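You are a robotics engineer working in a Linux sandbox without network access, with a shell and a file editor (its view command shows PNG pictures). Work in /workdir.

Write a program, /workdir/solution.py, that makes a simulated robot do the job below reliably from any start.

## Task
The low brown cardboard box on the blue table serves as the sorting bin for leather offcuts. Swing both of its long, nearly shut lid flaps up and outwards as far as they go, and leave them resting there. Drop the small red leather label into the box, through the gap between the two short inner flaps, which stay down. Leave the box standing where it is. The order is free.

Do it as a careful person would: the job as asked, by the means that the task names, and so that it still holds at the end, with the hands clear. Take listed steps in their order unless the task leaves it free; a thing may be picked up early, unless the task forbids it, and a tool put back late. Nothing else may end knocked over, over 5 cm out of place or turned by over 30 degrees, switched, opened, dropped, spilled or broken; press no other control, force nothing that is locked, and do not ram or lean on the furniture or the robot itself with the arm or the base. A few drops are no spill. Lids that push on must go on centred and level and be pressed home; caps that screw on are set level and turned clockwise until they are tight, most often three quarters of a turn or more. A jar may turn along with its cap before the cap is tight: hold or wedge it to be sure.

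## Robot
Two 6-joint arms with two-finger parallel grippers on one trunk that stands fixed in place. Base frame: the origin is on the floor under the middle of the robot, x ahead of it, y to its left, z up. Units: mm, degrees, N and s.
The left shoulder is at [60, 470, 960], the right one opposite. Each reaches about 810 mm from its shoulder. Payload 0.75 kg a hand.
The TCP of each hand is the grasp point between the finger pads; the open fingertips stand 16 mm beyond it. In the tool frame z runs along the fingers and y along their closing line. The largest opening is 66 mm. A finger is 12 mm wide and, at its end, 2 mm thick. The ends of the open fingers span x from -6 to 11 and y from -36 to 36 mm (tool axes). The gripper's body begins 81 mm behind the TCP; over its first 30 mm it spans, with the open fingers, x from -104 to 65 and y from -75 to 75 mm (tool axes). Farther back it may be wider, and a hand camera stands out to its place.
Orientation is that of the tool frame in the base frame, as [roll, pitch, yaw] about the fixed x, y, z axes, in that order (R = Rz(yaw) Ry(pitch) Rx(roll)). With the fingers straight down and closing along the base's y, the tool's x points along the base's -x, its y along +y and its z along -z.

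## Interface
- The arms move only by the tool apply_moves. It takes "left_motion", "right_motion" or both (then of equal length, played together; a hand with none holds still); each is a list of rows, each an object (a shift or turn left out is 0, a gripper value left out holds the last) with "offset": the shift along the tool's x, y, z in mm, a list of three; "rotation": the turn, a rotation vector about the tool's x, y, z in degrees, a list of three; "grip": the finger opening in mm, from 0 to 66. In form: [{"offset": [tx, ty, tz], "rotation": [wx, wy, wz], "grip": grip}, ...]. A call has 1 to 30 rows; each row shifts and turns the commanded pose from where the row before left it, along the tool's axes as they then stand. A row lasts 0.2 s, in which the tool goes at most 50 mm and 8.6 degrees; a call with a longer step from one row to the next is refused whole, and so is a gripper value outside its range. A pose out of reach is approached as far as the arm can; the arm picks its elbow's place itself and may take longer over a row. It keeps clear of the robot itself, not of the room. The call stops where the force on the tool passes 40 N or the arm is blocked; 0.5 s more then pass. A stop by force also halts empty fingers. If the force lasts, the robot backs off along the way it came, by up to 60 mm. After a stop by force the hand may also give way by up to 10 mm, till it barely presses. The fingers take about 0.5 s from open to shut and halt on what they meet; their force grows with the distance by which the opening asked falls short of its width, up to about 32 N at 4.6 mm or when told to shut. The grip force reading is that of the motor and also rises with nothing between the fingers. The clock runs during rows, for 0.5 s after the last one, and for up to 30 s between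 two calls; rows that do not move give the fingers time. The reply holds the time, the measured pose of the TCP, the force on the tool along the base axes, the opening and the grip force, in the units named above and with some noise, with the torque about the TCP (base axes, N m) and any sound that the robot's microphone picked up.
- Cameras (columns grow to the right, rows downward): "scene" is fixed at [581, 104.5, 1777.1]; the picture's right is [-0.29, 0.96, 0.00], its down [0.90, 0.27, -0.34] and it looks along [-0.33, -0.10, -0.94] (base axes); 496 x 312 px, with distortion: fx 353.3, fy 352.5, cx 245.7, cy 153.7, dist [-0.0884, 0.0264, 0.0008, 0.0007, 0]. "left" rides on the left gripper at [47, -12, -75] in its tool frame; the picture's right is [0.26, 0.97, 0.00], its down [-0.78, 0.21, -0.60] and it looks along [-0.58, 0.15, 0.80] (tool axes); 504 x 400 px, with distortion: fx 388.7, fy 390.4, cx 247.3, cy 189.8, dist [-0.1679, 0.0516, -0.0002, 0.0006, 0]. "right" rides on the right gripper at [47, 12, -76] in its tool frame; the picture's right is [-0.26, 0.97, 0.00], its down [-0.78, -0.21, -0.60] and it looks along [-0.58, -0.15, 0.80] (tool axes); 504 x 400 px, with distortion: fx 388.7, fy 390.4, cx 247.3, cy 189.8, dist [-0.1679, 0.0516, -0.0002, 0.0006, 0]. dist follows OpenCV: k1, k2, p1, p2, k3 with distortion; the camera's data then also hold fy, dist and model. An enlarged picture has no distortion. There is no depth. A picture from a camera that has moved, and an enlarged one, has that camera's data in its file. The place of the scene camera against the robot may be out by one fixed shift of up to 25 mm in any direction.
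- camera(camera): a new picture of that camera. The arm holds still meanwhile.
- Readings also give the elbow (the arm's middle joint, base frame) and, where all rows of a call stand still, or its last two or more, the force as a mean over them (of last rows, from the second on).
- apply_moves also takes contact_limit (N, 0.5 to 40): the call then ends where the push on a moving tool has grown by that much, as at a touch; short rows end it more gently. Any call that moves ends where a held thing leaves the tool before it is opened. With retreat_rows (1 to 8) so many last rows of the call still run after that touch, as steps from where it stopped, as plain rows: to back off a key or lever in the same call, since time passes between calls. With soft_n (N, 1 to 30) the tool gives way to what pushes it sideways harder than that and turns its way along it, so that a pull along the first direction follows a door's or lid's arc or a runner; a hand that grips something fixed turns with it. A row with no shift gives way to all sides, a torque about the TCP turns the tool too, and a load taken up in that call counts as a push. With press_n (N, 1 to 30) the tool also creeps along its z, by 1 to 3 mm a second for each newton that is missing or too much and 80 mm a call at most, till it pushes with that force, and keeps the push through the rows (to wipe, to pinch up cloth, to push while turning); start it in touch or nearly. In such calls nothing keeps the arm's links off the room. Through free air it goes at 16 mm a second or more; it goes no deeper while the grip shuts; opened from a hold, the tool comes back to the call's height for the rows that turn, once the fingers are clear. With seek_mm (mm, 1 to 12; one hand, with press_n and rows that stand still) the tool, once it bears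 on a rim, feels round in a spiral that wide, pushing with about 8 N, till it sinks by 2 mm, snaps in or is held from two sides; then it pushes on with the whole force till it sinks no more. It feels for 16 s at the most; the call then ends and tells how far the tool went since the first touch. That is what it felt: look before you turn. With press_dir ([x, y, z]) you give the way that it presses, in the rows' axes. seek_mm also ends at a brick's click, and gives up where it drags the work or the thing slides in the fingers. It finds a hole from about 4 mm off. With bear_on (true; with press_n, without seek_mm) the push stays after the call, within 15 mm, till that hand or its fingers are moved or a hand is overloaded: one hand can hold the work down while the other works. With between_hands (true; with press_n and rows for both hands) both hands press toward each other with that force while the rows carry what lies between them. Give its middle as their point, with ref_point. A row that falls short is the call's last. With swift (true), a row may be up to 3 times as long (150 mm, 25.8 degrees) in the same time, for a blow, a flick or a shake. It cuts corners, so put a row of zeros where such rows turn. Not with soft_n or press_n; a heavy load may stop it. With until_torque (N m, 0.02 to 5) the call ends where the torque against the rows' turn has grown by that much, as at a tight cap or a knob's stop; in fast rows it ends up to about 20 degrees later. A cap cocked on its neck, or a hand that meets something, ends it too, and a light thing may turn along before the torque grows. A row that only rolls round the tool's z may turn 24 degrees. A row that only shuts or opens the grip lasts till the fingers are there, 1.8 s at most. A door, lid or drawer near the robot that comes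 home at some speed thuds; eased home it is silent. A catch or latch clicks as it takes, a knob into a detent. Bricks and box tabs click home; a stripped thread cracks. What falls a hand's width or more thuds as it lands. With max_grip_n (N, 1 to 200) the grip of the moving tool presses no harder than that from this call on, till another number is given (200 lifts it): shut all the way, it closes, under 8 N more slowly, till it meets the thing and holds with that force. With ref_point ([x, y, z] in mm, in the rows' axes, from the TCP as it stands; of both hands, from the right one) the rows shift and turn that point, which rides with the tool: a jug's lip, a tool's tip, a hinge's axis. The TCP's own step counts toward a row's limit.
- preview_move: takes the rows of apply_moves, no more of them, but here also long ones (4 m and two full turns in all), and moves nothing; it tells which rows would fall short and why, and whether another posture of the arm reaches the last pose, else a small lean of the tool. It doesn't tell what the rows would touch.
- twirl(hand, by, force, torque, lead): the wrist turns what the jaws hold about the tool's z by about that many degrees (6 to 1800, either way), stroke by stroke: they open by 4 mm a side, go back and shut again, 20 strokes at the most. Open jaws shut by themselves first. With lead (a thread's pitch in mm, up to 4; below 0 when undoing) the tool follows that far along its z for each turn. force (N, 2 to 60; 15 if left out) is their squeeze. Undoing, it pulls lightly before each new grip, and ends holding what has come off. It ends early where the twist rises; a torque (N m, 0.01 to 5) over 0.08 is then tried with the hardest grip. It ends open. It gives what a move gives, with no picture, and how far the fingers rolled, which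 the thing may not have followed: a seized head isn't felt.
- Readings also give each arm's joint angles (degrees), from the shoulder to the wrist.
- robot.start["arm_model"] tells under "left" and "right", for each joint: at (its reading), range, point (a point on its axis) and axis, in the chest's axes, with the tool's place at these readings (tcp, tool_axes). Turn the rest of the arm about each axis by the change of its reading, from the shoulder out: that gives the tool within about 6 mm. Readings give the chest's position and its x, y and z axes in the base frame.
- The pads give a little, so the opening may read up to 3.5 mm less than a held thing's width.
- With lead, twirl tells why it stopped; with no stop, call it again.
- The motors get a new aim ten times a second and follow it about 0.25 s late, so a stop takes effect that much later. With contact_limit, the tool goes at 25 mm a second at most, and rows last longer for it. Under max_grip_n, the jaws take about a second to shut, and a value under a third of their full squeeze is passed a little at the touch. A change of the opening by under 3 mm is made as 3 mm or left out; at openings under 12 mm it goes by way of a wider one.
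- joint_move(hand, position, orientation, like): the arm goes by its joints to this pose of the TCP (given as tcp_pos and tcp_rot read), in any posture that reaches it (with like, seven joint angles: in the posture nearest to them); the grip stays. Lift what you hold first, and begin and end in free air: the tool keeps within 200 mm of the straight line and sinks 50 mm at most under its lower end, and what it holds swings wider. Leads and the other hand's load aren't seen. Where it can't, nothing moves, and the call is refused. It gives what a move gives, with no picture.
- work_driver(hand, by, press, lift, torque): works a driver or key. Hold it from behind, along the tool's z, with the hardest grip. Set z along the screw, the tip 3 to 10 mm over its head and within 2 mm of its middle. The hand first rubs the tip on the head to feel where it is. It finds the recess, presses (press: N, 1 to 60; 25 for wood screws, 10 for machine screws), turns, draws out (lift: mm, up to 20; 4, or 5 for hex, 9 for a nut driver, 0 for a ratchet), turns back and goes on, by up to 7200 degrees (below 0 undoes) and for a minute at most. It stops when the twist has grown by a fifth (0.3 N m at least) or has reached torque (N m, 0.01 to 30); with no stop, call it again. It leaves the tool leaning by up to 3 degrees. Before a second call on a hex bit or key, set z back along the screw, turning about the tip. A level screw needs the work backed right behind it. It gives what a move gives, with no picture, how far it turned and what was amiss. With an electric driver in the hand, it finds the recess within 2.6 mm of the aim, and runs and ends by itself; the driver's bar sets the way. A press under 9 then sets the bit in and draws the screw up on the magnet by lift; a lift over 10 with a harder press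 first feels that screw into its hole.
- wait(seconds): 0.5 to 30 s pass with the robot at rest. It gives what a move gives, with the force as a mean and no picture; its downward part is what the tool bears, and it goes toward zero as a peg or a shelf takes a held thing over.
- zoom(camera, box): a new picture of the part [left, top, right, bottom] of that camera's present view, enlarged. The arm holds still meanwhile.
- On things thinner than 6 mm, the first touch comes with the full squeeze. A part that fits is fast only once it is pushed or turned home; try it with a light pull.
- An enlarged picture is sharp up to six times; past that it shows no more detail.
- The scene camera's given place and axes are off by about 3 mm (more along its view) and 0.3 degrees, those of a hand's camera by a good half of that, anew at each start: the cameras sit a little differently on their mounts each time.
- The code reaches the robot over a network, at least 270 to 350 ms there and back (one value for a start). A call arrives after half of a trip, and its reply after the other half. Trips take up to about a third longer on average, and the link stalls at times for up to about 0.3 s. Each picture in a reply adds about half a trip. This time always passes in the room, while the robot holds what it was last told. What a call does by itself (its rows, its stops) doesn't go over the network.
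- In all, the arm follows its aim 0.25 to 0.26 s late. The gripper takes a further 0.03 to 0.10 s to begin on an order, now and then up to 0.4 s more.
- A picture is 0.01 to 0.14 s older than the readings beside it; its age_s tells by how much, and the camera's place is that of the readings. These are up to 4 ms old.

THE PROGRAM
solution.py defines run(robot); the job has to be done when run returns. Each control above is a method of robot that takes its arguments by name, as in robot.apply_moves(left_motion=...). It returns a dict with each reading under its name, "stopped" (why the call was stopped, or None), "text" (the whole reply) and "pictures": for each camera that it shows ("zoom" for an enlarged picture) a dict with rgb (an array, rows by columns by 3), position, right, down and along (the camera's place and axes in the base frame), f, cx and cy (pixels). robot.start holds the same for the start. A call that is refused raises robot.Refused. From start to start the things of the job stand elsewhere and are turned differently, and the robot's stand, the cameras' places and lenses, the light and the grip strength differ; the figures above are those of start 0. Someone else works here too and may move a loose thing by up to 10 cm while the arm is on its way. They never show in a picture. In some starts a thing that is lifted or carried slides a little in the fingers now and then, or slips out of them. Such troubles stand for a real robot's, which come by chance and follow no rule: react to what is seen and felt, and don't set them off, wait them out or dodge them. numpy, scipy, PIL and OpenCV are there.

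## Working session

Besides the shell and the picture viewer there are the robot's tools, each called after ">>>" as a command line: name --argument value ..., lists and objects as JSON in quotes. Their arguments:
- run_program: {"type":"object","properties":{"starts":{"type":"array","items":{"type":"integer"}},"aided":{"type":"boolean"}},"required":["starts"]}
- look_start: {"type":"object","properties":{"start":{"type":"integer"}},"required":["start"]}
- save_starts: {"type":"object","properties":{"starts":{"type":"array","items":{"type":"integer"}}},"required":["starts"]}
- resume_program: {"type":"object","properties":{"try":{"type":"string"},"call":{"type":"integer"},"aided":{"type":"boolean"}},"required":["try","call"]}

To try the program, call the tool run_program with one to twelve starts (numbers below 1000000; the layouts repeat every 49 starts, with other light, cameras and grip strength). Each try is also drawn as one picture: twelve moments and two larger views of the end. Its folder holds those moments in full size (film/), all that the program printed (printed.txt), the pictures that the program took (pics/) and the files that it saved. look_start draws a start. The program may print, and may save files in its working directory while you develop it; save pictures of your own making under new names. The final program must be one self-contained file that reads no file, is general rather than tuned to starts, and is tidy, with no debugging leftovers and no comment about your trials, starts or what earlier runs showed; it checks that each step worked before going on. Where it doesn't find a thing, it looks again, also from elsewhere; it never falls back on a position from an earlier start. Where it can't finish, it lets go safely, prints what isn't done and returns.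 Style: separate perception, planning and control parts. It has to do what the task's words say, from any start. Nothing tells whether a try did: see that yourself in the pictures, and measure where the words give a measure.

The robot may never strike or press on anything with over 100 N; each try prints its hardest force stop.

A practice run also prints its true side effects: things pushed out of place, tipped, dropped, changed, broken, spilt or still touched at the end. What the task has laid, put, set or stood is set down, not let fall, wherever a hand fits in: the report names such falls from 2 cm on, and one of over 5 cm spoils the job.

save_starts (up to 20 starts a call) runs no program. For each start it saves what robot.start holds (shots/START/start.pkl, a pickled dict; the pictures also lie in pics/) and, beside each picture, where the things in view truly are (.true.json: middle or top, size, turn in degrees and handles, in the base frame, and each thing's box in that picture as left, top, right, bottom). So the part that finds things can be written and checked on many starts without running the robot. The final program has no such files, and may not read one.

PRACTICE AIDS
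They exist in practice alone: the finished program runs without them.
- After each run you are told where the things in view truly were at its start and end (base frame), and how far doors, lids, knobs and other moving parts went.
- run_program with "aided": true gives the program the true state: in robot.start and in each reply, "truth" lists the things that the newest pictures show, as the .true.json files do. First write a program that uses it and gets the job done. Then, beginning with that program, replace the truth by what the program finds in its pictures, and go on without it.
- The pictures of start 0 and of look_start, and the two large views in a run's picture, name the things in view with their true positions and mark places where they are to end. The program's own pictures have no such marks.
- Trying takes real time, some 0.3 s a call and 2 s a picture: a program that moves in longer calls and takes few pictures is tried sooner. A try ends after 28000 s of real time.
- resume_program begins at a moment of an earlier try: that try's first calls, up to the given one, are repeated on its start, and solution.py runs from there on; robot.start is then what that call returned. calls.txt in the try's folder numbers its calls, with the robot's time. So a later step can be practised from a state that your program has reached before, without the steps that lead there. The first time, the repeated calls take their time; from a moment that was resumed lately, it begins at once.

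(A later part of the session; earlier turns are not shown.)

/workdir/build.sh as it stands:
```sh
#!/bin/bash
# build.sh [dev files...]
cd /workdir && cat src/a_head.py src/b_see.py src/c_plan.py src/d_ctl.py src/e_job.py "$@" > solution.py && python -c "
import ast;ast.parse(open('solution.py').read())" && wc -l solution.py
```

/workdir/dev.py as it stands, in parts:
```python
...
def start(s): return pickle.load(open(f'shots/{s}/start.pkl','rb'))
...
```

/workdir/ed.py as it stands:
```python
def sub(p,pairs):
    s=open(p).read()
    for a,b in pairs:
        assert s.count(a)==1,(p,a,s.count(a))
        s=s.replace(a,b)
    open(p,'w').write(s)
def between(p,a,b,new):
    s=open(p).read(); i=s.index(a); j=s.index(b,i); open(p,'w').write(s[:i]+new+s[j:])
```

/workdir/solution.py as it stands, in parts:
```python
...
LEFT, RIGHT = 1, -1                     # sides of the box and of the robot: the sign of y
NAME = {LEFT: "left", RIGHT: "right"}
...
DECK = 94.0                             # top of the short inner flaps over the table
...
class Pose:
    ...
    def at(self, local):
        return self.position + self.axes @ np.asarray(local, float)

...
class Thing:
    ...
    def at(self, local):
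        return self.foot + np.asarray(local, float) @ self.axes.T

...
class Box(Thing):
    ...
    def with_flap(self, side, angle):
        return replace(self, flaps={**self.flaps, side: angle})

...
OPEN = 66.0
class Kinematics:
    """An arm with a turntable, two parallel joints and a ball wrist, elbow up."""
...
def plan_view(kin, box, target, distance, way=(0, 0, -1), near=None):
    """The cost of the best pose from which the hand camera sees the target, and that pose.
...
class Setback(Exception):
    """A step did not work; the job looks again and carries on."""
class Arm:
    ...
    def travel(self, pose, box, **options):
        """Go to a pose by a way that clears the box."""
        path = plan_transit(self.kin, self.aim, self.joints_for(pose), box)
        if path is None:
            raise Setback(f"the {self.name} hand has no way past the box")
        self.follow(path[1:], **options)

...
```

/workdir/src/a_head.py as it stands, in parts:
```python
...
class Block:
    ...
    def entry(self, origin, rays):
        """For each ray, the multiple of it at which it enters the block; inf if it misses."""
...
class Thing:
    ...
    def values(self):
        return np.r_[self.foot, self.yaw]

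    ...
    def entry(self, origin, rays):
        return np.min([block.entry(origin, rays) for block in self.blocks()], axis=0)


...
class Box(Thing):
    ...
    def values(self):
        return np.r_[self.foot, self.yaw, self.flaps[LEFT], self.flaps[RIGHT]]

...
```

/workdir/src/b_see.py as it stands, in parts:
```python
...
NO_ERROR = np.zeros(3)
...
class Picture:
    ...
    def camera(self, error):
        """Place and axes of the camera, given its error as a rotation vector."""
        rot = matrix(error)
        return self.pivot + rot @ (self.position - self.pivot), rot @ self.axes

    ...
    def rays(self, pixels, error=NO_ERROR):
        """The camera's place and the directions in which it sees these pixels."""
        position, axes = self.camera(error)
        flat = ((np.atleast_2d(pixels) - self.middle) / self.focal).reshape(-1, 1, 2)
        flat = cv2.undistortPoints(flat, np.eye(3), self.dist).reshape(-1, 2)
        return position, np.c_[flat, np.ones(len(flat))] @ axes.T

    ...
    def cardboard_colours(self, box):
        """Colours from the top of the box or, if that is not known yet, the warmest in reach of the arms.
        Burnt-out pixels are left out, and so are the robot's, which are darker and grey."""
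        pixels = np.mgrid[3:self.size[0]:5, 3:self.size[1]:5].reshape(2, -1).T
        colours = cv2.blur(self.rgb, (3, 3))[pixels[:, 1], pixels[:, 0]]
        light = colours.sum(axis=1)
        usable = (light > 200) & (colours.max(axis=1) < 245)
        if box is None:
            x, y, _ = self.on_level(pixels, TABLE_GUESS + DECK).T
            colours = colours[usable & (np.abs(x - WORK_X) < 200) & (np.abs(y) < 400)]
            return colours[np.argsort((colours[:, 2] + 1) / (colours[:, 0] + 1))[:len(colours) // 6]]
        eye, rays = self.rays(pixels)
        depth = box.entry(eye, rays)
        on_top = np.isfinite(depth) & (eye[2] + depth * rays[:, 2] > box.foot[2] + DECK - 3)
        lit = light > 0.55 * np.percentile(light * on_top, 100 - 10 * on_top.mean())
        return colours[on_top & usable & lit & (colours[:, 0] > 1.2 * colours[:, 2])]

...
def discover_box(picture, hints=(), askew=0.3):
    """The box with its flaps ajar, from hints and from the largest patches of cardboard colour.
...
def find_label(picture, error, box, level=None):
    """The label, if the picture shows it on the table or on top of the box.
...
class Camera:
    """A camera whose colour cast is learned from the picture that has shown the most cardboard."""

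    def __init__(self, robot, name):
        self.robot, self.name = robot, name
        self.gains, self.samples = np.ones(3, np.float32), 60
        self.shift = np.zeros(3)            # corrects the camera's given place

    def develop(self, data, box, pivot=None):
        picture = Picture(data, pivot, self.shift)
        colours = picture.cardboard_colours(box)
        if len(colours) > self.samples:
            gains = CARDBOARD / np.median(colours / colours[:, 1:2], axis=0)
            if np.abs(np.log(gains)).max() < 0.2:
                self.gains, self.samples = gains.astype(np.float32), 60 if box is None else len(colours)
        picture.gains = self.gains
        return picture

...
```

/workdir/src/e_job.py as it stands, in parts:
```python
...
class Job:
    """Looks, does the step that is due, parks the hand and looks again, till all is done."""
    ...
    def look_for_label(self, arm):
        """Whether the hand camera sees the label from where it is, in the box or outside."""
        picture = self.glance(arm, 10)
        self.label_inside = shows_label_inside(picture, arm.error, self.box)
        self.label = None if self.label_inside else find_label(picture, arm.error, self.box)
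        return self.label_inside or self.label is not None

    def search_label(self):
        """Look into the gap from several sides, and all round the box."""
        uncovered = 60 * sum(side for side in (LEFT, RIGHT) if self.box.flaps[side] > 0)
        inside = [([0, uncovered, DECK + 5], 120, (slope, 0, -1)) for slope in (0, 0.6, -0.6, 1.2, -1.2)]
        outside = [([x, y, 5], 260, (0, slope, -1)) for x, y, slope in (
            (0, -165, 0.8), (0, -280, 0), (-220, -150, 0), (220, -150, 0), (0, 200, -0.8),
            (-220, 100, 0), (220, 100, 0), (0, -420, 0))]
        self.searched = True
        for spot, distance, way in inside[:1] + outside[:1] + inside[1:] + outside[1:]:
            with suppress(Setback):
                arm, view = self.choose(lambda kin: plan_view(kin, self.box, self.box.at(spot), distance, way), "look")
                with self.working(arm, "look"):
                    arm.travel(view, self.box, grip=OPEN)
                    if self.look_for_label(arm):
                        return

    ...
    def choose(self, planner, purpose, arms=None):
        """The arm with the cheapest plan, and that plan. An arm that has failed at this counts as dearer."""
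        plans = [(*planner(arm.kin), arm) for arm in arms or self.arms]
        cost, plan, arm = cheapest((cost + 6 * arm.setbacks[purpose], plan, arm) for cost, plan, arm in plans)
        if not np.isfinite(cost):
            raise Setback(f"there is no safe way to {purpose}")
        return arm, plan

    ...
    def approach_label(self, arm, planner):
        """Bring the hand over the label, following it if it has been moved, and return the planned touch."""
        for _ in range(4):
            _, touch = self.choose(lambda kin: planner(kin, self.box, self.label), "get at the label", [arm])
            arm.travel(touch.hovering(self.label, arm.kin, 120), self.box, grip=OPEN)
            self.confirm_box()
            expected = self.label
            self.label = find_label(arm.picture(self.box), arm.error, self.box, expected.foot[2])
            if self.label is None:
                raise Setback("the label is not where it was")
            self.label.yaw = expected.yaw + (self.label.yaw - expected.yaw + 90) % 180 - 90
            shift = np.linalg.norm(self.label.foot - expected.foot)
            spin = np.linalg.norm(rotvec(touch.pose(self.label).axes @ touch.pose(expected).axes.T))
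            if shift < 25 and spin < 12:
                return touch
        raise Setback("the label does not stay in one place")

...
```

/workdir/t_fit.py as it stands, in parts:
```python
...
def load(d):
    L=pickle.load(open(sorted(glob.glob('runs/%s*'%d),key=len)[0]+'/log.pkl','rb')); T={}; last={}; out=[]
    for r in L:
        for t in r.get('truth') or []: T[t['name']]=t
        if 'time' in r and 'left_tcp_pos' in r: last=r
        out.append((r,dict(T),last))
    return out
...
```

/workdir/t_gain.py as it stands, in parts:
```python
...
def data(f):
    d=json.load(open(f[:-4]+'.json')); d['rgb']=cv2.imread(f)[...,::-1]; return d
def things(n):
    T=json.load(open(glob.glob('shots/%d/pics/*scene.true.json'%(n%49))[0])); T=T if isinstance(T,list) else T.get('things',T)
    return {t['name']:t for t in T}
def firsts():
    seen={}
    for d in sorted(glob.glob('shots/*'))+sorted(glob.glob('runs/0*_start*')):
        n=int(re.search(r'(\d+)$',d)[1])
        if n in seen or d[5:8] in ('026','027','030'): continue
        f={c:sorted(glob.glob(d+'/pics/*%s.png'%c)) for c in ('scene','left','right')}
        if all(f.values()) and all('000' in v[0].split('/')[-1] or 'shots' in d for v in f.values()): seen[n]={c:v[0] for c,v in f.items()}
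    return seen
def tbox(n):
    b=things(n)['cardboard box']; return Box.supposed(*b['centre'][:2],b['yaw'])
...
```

```bash
cd /workdir && python - <<'E'
from ed import sub
sub('src/b_see.py',[
('np.percentile(light * on_top, 100 - 10 * on_top.mean())','np.percentile(np.r_[0, light[on_top]], 90)'),
('''    def __init__(self, robot, name):
        self.robot, self.name = robot, name
        self.gains, self.samples = np.ones(3, np.float32), 60
        self.shift = np.zeros(3)            # corrects the camera's given place
''','''    FEWEST_SAMPLES = 60

    def __init__(self, robot, name):
        self.robot, self.name = robot, name
        self.shift = np.zeros(3)            # corrects the camera's given place
        self.forget_cast()

    def forget_cast(self):
        self.gains, self.samples = np.ones(3, np.float32), self.FEWEST_SAMPLES
'''),
('''                self.gains, self.samples = gains.astype(np.float32), 60 if box is None else len(colours)
''','''                self.gains = gains.astype(np.float32)
                self.samples = self.FEWEST_SAMPLES if box is None else len(colours)
'''),
])
sub('src/e_job.py',[
('''    def search_label(self):
''','''    def look_afresh(self, arm):
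        """Look for the label from above the box, where the hand camera can learn its colour cast anew."""
        target = self.box.at([0, 0, DECK])
        _, view = self.choose(lambda kin: plan_view(kin, self.box, target, 170), "see the box", [arm])
        arm.travel(view, self.box, grip=OPEN)
        arm.camera.forget_cast()
        self.look_for_label(arm)

    def search_label(self):
'''),
('''            if self.label is None:
                raise Setback("the label is not where it was")
''','''            if self.label is None:
                self.look_afresh(arm)
                raise Setback("the label is not where it was")
'''),
])
E
./build.sh && awk 'length>120' solution.py; cat > t_view.py <<'E'
from t_gain import *
st=pickle.load(open('shots/0/start.pkl','rb'))
for s in (LEFT,RIGHT):
    kin=Kinematics(s,st['arm_model'][NAME[s]],st['chest position'])
    print(NAME[s],[round(float(plan_view(kin,b,b.at([0,0,DECK]),170)[0]),0) for b in (tbox(n).with_flap(LEFT,60) for n in range(0,49,2))])
E
python t_view.py
cat > inject5.py <<'E'

# ---- development: a wrong colour cast is locked into the right camera ----
_sb=Job.search_box
def _sb2(j):
    _sb(j); c=j.arms[1].camera; c.gains=np.array([1.16,1,0.7],np.float32); c.samples=10**6; j.arms[1].setbacks["swing the left flap"]=0
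Job.search_box=_sb2
E
./build.sh inject5.py
```

```text
1486 solution.py
left [4.0, 4.0, 24.0, 15.0, 8.0, 7.0, 8.0, 8.0, 4.0, 17.0, 28.0, 4.0, 15.0, 9.0, 13.0, 22.0, 17.0, 4.0, 4.0, 4.0, 22.0, 17.0, 15.0, 9.0, 15.0]
right [4.0, 8.0, 1.0, 8.0, 24.0, 8.0, 14.0, 13.0, 9.0, 1.0, 1.0, 8.0, 8.0, 4.0, 4.0, 1.0, 8.0, 4.0, 9.0, 8.0, 1.0, 4.0, 8.0, 4.0, 17.0]
1492 solution.py
```

>>> run_program --starts '[5069,3046]'

```text
start 5069: the program ran to its end; ended at 300 s after 164 calls; force stops 0; side effects: none; picture: runs/034_start5069/film.png
truly, at the start (base frame, mm): cardboard box front flap middle [470.0, -35.0, 947.0], turned to -60.3 degrees (shut -90.0, open 60.0); cardboard box back flap middle [470.0, 104.0, 947.0], turned to -60.3 degrees (shut -90.0, open 60.0); red leather label middle [448.0, -265.0, 821.0], turned -102.0 degrees; cardboard box middle [470.0, 35.0, 866.0], turned 0.0 degrees; cardboard box left flap middle [379.0, 35.0, 912.0], turned to -90.0 degrees (shut -90.0, open 60.0); cardboard box right flap middle [561.0, 35.0, 912.0], turned to -90.0 degrees (shut -90.0, open 60.0)
truly, at the end (base frame, mm): cardboard box front flap middle [469.0, -141.0, 947.0], turned to 60.0 degrees (shut -90.0, open 60.0); cardboard box back flap middle [468.0, 208.0, 947.0], turned to 60.0 degrees (shut -90.0, open 60.0); red leather label middle [476.0, 102.0, 827.0], turned 86.0 degrees; cardboard box middle [468.0, 34.0, 866.0], turned 0.0 degrees; eraser middle [640.0, 525.0, 826.0], turned -55.0 degrees
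truly, parts that move: cardboard box front flap turns from -90 (shut) to 60 (open) degrees: -60.3 at the start, -60.7 to 60 on the way, 60 at the end; cardboard box back flap turns from -90 (shut) to 60 (open) degrees: -60.3 at the start, -60.3 to 60 on the way, 60 at the end; cardboard box left flap turns from -90 (shut) to 60 (open) degrees: -90 at the start, -90 to -90 on the way, -90 at the end; cardboard box right flap turns from -90 (shut) to 60 (open) degrees: -90 at the start, -90 to -90 on the way, -90 at the end; sharpener crank turns from 0 (shut) to 360 (open) degrees: 0 at the start, 0 to 0 on the way, 0 at the end; shavings box slides from 0 (shut) to 40 (open) mm: 0 at the start, 0 to 0 on the way, 0 at the end; silver binder clip arm turns from 0 (shut) to 30 (open) degrees: -0 at the start, -0 to -0 on the way, -0 at the end; black binder clip arm turns from 0 (shut) to 30 (open) degrees: -0 at the start, -0 to -0 on the way, -0 at the end
Setback: the label is not where it was.
Setback: the right arm stopped early: stopped in row 9 (right hand): the held thing left the tool; the commanded pose is now the measured one.
Both flaps are open and the label is in the box.

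start 3046: the program ran to its end; ended at 219 s after 126 calls; force stops 0; side effects: none; picture: runs/034_start3046/film.png
truly, at the start (base frame, mm): cardboard box front flap middle [557.0, 30.0, 947.0], turned to -60.3 degrees (shut -90.0, open 60.0); cardboard box back flap middle [557.0, 169.0, 947.0], turned to -60.3 degrees (shut -90.0, open 60.0); red leather label middle [526.0, -247.0, 821.0], turned -66.0 degrees; cardboard box middle [557.0, 100.0, 866.0], turned 0.0 degrees; cardboard box left flap middle [466.0, 100.0, 912.0], turned to -90.0 degrees (shut -90.0, open 60.0); cardboard box right flap middle [648.0, 100.0, 912.0], turned to -90.0 degrees (shut -90.0, open 60.0)
truly, at the end (base frame, mm): cardboard box front flap middle [554.0, -73.0, 947.0], turned to 60.0 degrees (shut -90.0, open 60.0); cardboard box back flap middle [556.0, 276.0, 947.0], turned to 60.0 degrees (shut -90.0, open 60.0); red leather label middle [582.0, 10.0, 827.0], turned -79.0 degrees; cardboard box middle [555.0, 101.0, 866.0], turned 0.0 degrees
truly, parts that move: cardboard box front flap turns from -90 (shut) to 60 (open) degrees: -60.3 at the start, -60.6 to 60 on the way, 60 at the end; cardboard box back flap turns from -90 (shut) to 60 (open) degrees: -60.3 at the start, -60.3 to 60 on the way, 60 at the end; cardboard box left flap turns from -90 (shut) to 60 (open) degrees: -90 at the start, -90 to -90 on the way, -90 at the end; cardboard box right flap turns from -90 (shut) to 60 (open) degrees: -90 at the start, -90 to -90 on the way, -90 at the end; silver binder clip arm turns from 0 (shut) to 30 (open) degrees: -0 at the start, -0 to -0 on the way, -0 at the end; shavings box slides from 0 (shut) to 40 (open) mm: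 0 at the start, 0 to 0 on the way, 0 at the end; sharpener crank turns from 0 (shut) to 360 (open) degrees: 0 at the start, 0 to 0 on the way, 0 at the end; black binder clip arm turns from 0 (shut) to 30 (open) degrees: -0 at the start, -0 to -0 on the way, -0 at the end
Setback: the label is not where it was.
Both flaps are open and the label is in the box.
```

```bash
cd /workdir && ./build.sh && cp solution.py old/solution_035.py
```

```text
1486 solution.py
```

>>> save_starts --starts '[6020,6021,6022,6023,6024,6025,6026,6027,6028,6029,6030,6031,6032,6033,6034,6035,6036,6037,6038,6039]'

```text
shots/6020: start.pkl, pics/000_scene.true.json, pics/000_right.true.json, pics/000_left.true.json
shots/6021: start.pkl, pics/000_scene.true.json, pics/000_right.true.json, pics/000_left.true.json
shots/6022: start.pkl, pics/000_scene.true.json, pics/000_right.true.json, pics/000_left.true.json
shots/6023: start.pkl, pics/000_scene.true.json, pics/000_right.true.json, pics/000_left.true.json
shots/6024: start.pkl, pics/000_scene.true.json, pics/000_right.true.json, pics/000_left.true.json
shots/6025: start.pkl, pics/000_scene.true.json, pics/000_right.true.json, pics/000_left.true.json
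shots/6026: start.pkl, pics/000_scene.true.json, pics/000_right.true.json, pics/000_left.true.json
shots/6027: start.pkl, pics/000_scene.true.json, pics/000_right.true.json, pics/000_left.true.json
shots/6028: start.pkl, pics/000_scene.true.json, pics/000_right.true.json, pics/000_left.true.json
shots/6029: start.pkl, pics/000_scene.true.json, pics/000_right.true.json, pics/000_left.true.json
shots/6030: start.pkl, pics/000_scene.true.json, pics/000_right.true.json, pics/000_left.true.json
shots/6031: start.pkl, pics/000_scene.true.json, pics/000_right.true.json, pics/000_left.true.json
shots/6032: start.pkl, pics/000_scene.true.json, pics/000_right.true.json, pics/000_left.true.json
shots/6033: start.pkl, pics/000_scene.true.json, pics/000_right.true.json, pics/000_left.true.json
shots/6034: start.pkl, pics/000_scene.true.json, pics/000_right.true.json, pics/000_left.true.json
shots/6035: start.pkl, pics/000_scene.true.json, pics/000_right.true.json, pics/000_left.true.json
shots/6036: start.pkl, pics/000_scene.true.json, pics/000_right.true.json, pics/000_left.true.json
shots/6037: start.pkl, pics/000_scene.true.json, pics/000_right.true.json, pics/000_left.true.json
shots/6038: start.pkl, pics/000_scene.true.json, pics/000_right.true.json, pics/000_left.true.json
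shots/6039: start.pkl, pics/000_scene.true.json, pics/000_right.true.json, pics/000_left.true.json
```

>>> save_starts --starts '[6040,6041,6042,6043,6044,6045,6046,6047,6048,6049,6050,6051,6052,6053,6054,6055,6056,6057,6058,6059]'

```text
shots/6040: start.pkl, pics/000_scene.true.json, pics/000_right.true.json, pics/000_left.true.json
shots/6041: start.pkl, pics/000_scene.true.json, pics/000_right.true.json, pics/000_left.true.json
shots/6042: start.pkl, pics/000_scene.true.json, pics/000_right.true.json, pics/000_left.true.json
shots/6043: start.pkl, pics/000_scene.true.json, pics/000_right.true.json, pics/000_left.true.json
shots/6044: start.pkl, pics/000_scene.true.json, pics/000_right.true.json, pics/000_left.true.json
shots/6045: start.pkl, pics/000_scene.true.json, pics/000_right.true.json, pics/000_left.true.json
shots/6046: start.pkl, pics/000_scene.true.json, pics/000_right.true.json, pics/000_left.true.json
shots/6047: start.pkl, pics/000_scene.true.json, pics/000_right.true.json, pics/000_left.true.json
shots/6048: start.pkl, pics/000_scene.true.json, pics/000_right.true.json, pics/000_left.true.json
shots/6049: start.pkl, pics/000_scene.true.json, pics/000_right.true.json, pics/000_left.true.json
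shots/6050: start.pkl, pics/000_scene.true.json, pics/000_right.true.json, pics/000_left.true.json
shots/6051: start.pkl, pics/000_scene.true.json, pics/000_right.true.json, pics/000_left.true.json
shots/6052: start.pkl, pics/000_scene.true.json, pics/000_right.true.json, pics/000_left.true.json
shots/6053: start.pkl, pics/000_scene.true.json, pics/000_right.true.json, pics/000_left.true.json
shots/6054: start.pkl, pics/000_scene.true.json, pics/000_right.true.json, pics/000_left.true.json
shots/6055: start.pkl, pics/000_scene.true.json, pics/000_right.true.json, pics/000_left.true.json
shots/6056: start.pkl, pics/000_scene.true.json, pics/000_right.true.json, pics/000_left.true.json
shots/6057: start.pkl, pics/000_scene.true.json, pics/000_right.true.json, pics/000_left.true.json
shots/6058: start.pkl, pics/000_scene.true.json, pics/000_right.true.json, pics/000_left.true.json
shots/6059: start.pkl, pics/000_scene.true.json, pics/000_right.true.json, pics/000_left.true.json
```

>>> save_starts --starts '[6060,6061,6062,6063,6064,6065,6066,6067,6068,6069,6070,6071,6072,6073,6074,6075,6076,6077,6078,6079]'

```text
shots/6060: start.pkl, pics/000_scene.true.json, pics/000_right.true.json, pics/000_left.true.json
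shots/6061: start.pkl, pics/000_scene.true.json, pics/000_right.true.json, pics/000_left.true.json
shots/6062: start.pkl, pics/000_scene.true.json, pics/000_right.true.json, pics/000_left.true.json
shots/6063: start.pkl, pics/000_scene.true.json, pics/000_right.true.json, pics/000_left.true.json
shots/6064: start.pkl, pics/000_scene.true.json, pics/000_right.true.json, pics/000_left.true.json
shots/6065: start.pkl, pics/000_scene.true.json, pics/000_right.true.json, pics/000_left.true.json
shots/6066: start.pkl, pics/000_scene.true.json, pics/000_right.true.json, pics/000_left.true.json
shots/6067: start.pkl, pics/000_scene.true.json, pics/000_right.true.json, pics/000_left.true.json
shots/6068: start.pkl, pics/000_scene.true.json, pics/000_right.true.json, pics/000_left.true.json
shots/6069: start.pkl, pics/000_scene.true.json, pics/000_right.true.json, pics/000_left.true.json
shots/6070: start.pkl, pics/000_scene.true.json, pics/000_right.true.json, pics/000_left.true.json
shots/6071: start.pkl, pics/000_scene.true.json, pics/000_right.true.json, pics/000_left.true.json
shots/6072: start.pkl, pics/000_scene.true.json, pics/000_right.true.json, pics/000_left.true.json
shots/6073: start.pkl, pics/000_scene.true.json, pics/000_right.true.json, pics/000_left.true.json
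shots/6074: start.pkl, pics/000_scene.true.json, pics/000_right.true.json, pics/000_left.true.json
shots/6075: start.pkl, pics/000_scene.true.json, pics/000_right.true.json, pics/000_left.true.json
shots/6076: start.pkl, pics/000_scene.true.json, pics/000_right.true.json, pics/000_left.true.json
shots/6077: start.pkl, pics/000_scene.true.json, pics/000_right.true.json, pics/000_left.true.json
shots/6078: start.pkl, pics/000_scene.true.json, pics/000_right.true.json, pics/000_left.true.json
shots/6079: start.pkl, pics/000_scene.true.json, pics/000_right.true.json, pics/000_left.true.json
```

>>> save_starts --starts '[6080,6081,6082,6083,6084,6085,6086,6087,6088,6089,6090,6091,6092,6093,6094,6095,6096,6097,6098,6099]'

```text
shots/6080: start.pkl, pics/000_scene.true.json, pics/000_right.true.json, pics/000_left.true.json
shots/6081: start.pkl, pics/000_scene.true.json, pics/000_right.true.json, pics/000_left.true.json
shots/6082: start.pkl, pics/000_scene.true.json, pics/000_right.true.json, pics/000_left.true.json
shots/6083: start.pkl, pics/000_scene.true.json, pics/000_right.true.json, pics/000_left.true.json
shots/6084: start.pkl, pics/000_scene.true.json, pics/000_right.true.json, pics/000_left.true.json
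shots/6085: start.pkl, pics/000_scene.true.json, pics/000_right.true.json, pics/000_left.true.json
shots/6086: start.pkl, pics/000_scene.true.json, pics/000_right.true.json, pics/000_left.true.json
shots/6087: start.pkl, pics/000_scene.true.json, pics/000_right.true.json, pics/000_left.true.json
shots/6088: start.pkl, pics/000_scene.true.json, pics/000_right.true.json, pics/000_left.true.json
shots/6089: start.pkl, pics/000_scene.true.json, pics/000_right.true.json, pics/000_left.true.json
shots/6090: start.pkl, pics/000_scene.true.json, pics/000_right.true.json, pics/000_left.true.json
shots/6091: start.pkl, pics/000_scene.true.json, pics/000_right.true.json, pics/000_left.true.json
shots/6092: start.pkl, pics/000_scene.true.json, pics/000_right.true.json, pics/000_left.true.json
shots/6093: start.pkl, pics/000_scene.true.json, pics/000_right.true.json, pics/000_left.true.json
shots/6094: start.pkl, pics/000_scene.true.json, pics/000_right.true.json, pics/000_left.true.json
shots/6095: start.pkl, pics/000_scene.true.json, pics/000_right.true.json, pics/000_left.true.json
shots/6096: start.pkl, pics/000_scene.true.json, pics/000_right.true.json, pics/000_left.true.json
shots/6097: start.pkl, pics/000_scene.true.json, pics/000_right.true.json, pics/000_left.true.json
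shots/6098: start.pkl, pics/000_scene.true.json, pics/000_right.true.json, pics/000_left.true.json
shots/6099: start.pkl, pics/000_scene.true.json, pics/000_right.true.json, pics/000_left.true.json
```

```bash
cd /workdir && cat > t_extreme.py <<'E'
from t_gain import *
from multiprocessing import Pool
F={n:f for n,f in firsts().items() if n>=6000}
def one(n):
    box=tbox(n); r={}
    for c in ('scene','left','right'):
        cam=Camera(None,c); p=cam.develop(data(F[n][c]),box)
        px=np.mgrid[3:p.size[0]:5,3:p.size[1]:5].reshape(2,-1).T; eye,rays=p.rays(px); d=box.entry(eye,rays)
        top=np.isfinite(d)&(eye[2]+d*rays[:,2]>911); col=p.rgb[px[:,1],px[:,0]][top]; col=col[col.sum(1)>200]
        if len(col)>100:
            r[c+' burnt']=np.mean(col.max(1)>=245); r[c+' dark']=-np.percentile(col.sum(1),75)
        if cam.samples>60: r[c+' cast']=np.abs(np.log([cam.gains[0],cam.gains[2],cam.gains[0]/cam.gains[2]])).max()
        g=p.rgb.mean(2); r[c+' grain']=np.percentile(np.abs(g-cv2.GaussianBlur(g,(0,0),1)),40)
        r[c+' blur']=-np.percentile(np.abs(cv2.Laplacian(cv2.GaussianBlur(g,(0,0),.7),-1)),99.5)/np.percentile(g,90)
        if c=='scene':
            q=Camera(None,c).develop(data(F[n][c]),None); b=discover_box(q)
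            r['err']=999 if b is None else np.linalg.norm(b.foot-box.foot)
            l=b and find_label(p,NO_ERROR,b); r['lab']=999 if l is None else np.linalg.norm(l.foot[:2]-things(n).get('red leather label',{'centre':l.foot})['centre'][:2])
    return n,r
if __name__=='__main__':
    R=dict(Pool(4).map(one,F))
    for k in sorted({k for r in R.values() for k in r}):
        v=sorted(((r[k],n) for n,r in R.items() if k in r),reverse=True)
        print(k,'med %.2f'%v[len(v)//2][0],' '.join('%d:%.2f'%(n,x) for x,n in v[:(8 if k in('err','lab') else 3)]))
E
OMP_NUM_THREADS=1 python t_extreme.py
```

```text
err med 12.55 6052:20.68 6012:18.86 6049:18.81 6065:18.14 6077:18.07 6088:17.72 6089:17.41 6020:17.31
lab med 11.96 6063:21.02 6052:20.39 6012:20.02 6034:19.49 6020:18.85 6065:18.27 6003:17.80 6049:17.56
left blur med -0.19 6020:-0.10 6096:-0.10 6064:-0.11
left burnt med 0.00 6058:0.72 6069:0.68 6081:0.59
left cast med 0.05 6076:0.17 6000:0.16 6048:0.15
left dark med -549.50 6043:-406.00 6087:-418.00 6011:-421.00
left grain med 0.67 6033:1.13 6082:1.07 6002:1.05
right blur med -0.20 6091:-0.12 6007:-0.12 6014:-0.12
right burnt med 0.00 6072:0.94 6054:0.89 6020:0.79
right cast med 0.04 6076:0.24 6049:0.21 6000:0.18
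right dark med -514.00 6061:-431.00 6027:-446.00 6095:-449.00
right grain med 0.62 6079:1.13 6019:1.13 6094:1.08
scene blur med -0.26 6085:-0.17 6045:-0.17 6063:-0.18
scene burnt med 0.00 6078:0.82 6004:0.71 6045:0.42
scene cast med 0.04 6065:0.22 6015:0.15 6026:0.15
scene dark med -515.00 6005:-385.00 6040:-387.00 6070:-422.00
scene grain med 0.87 6007:1.30 6073:1.27 6032:1.26
```

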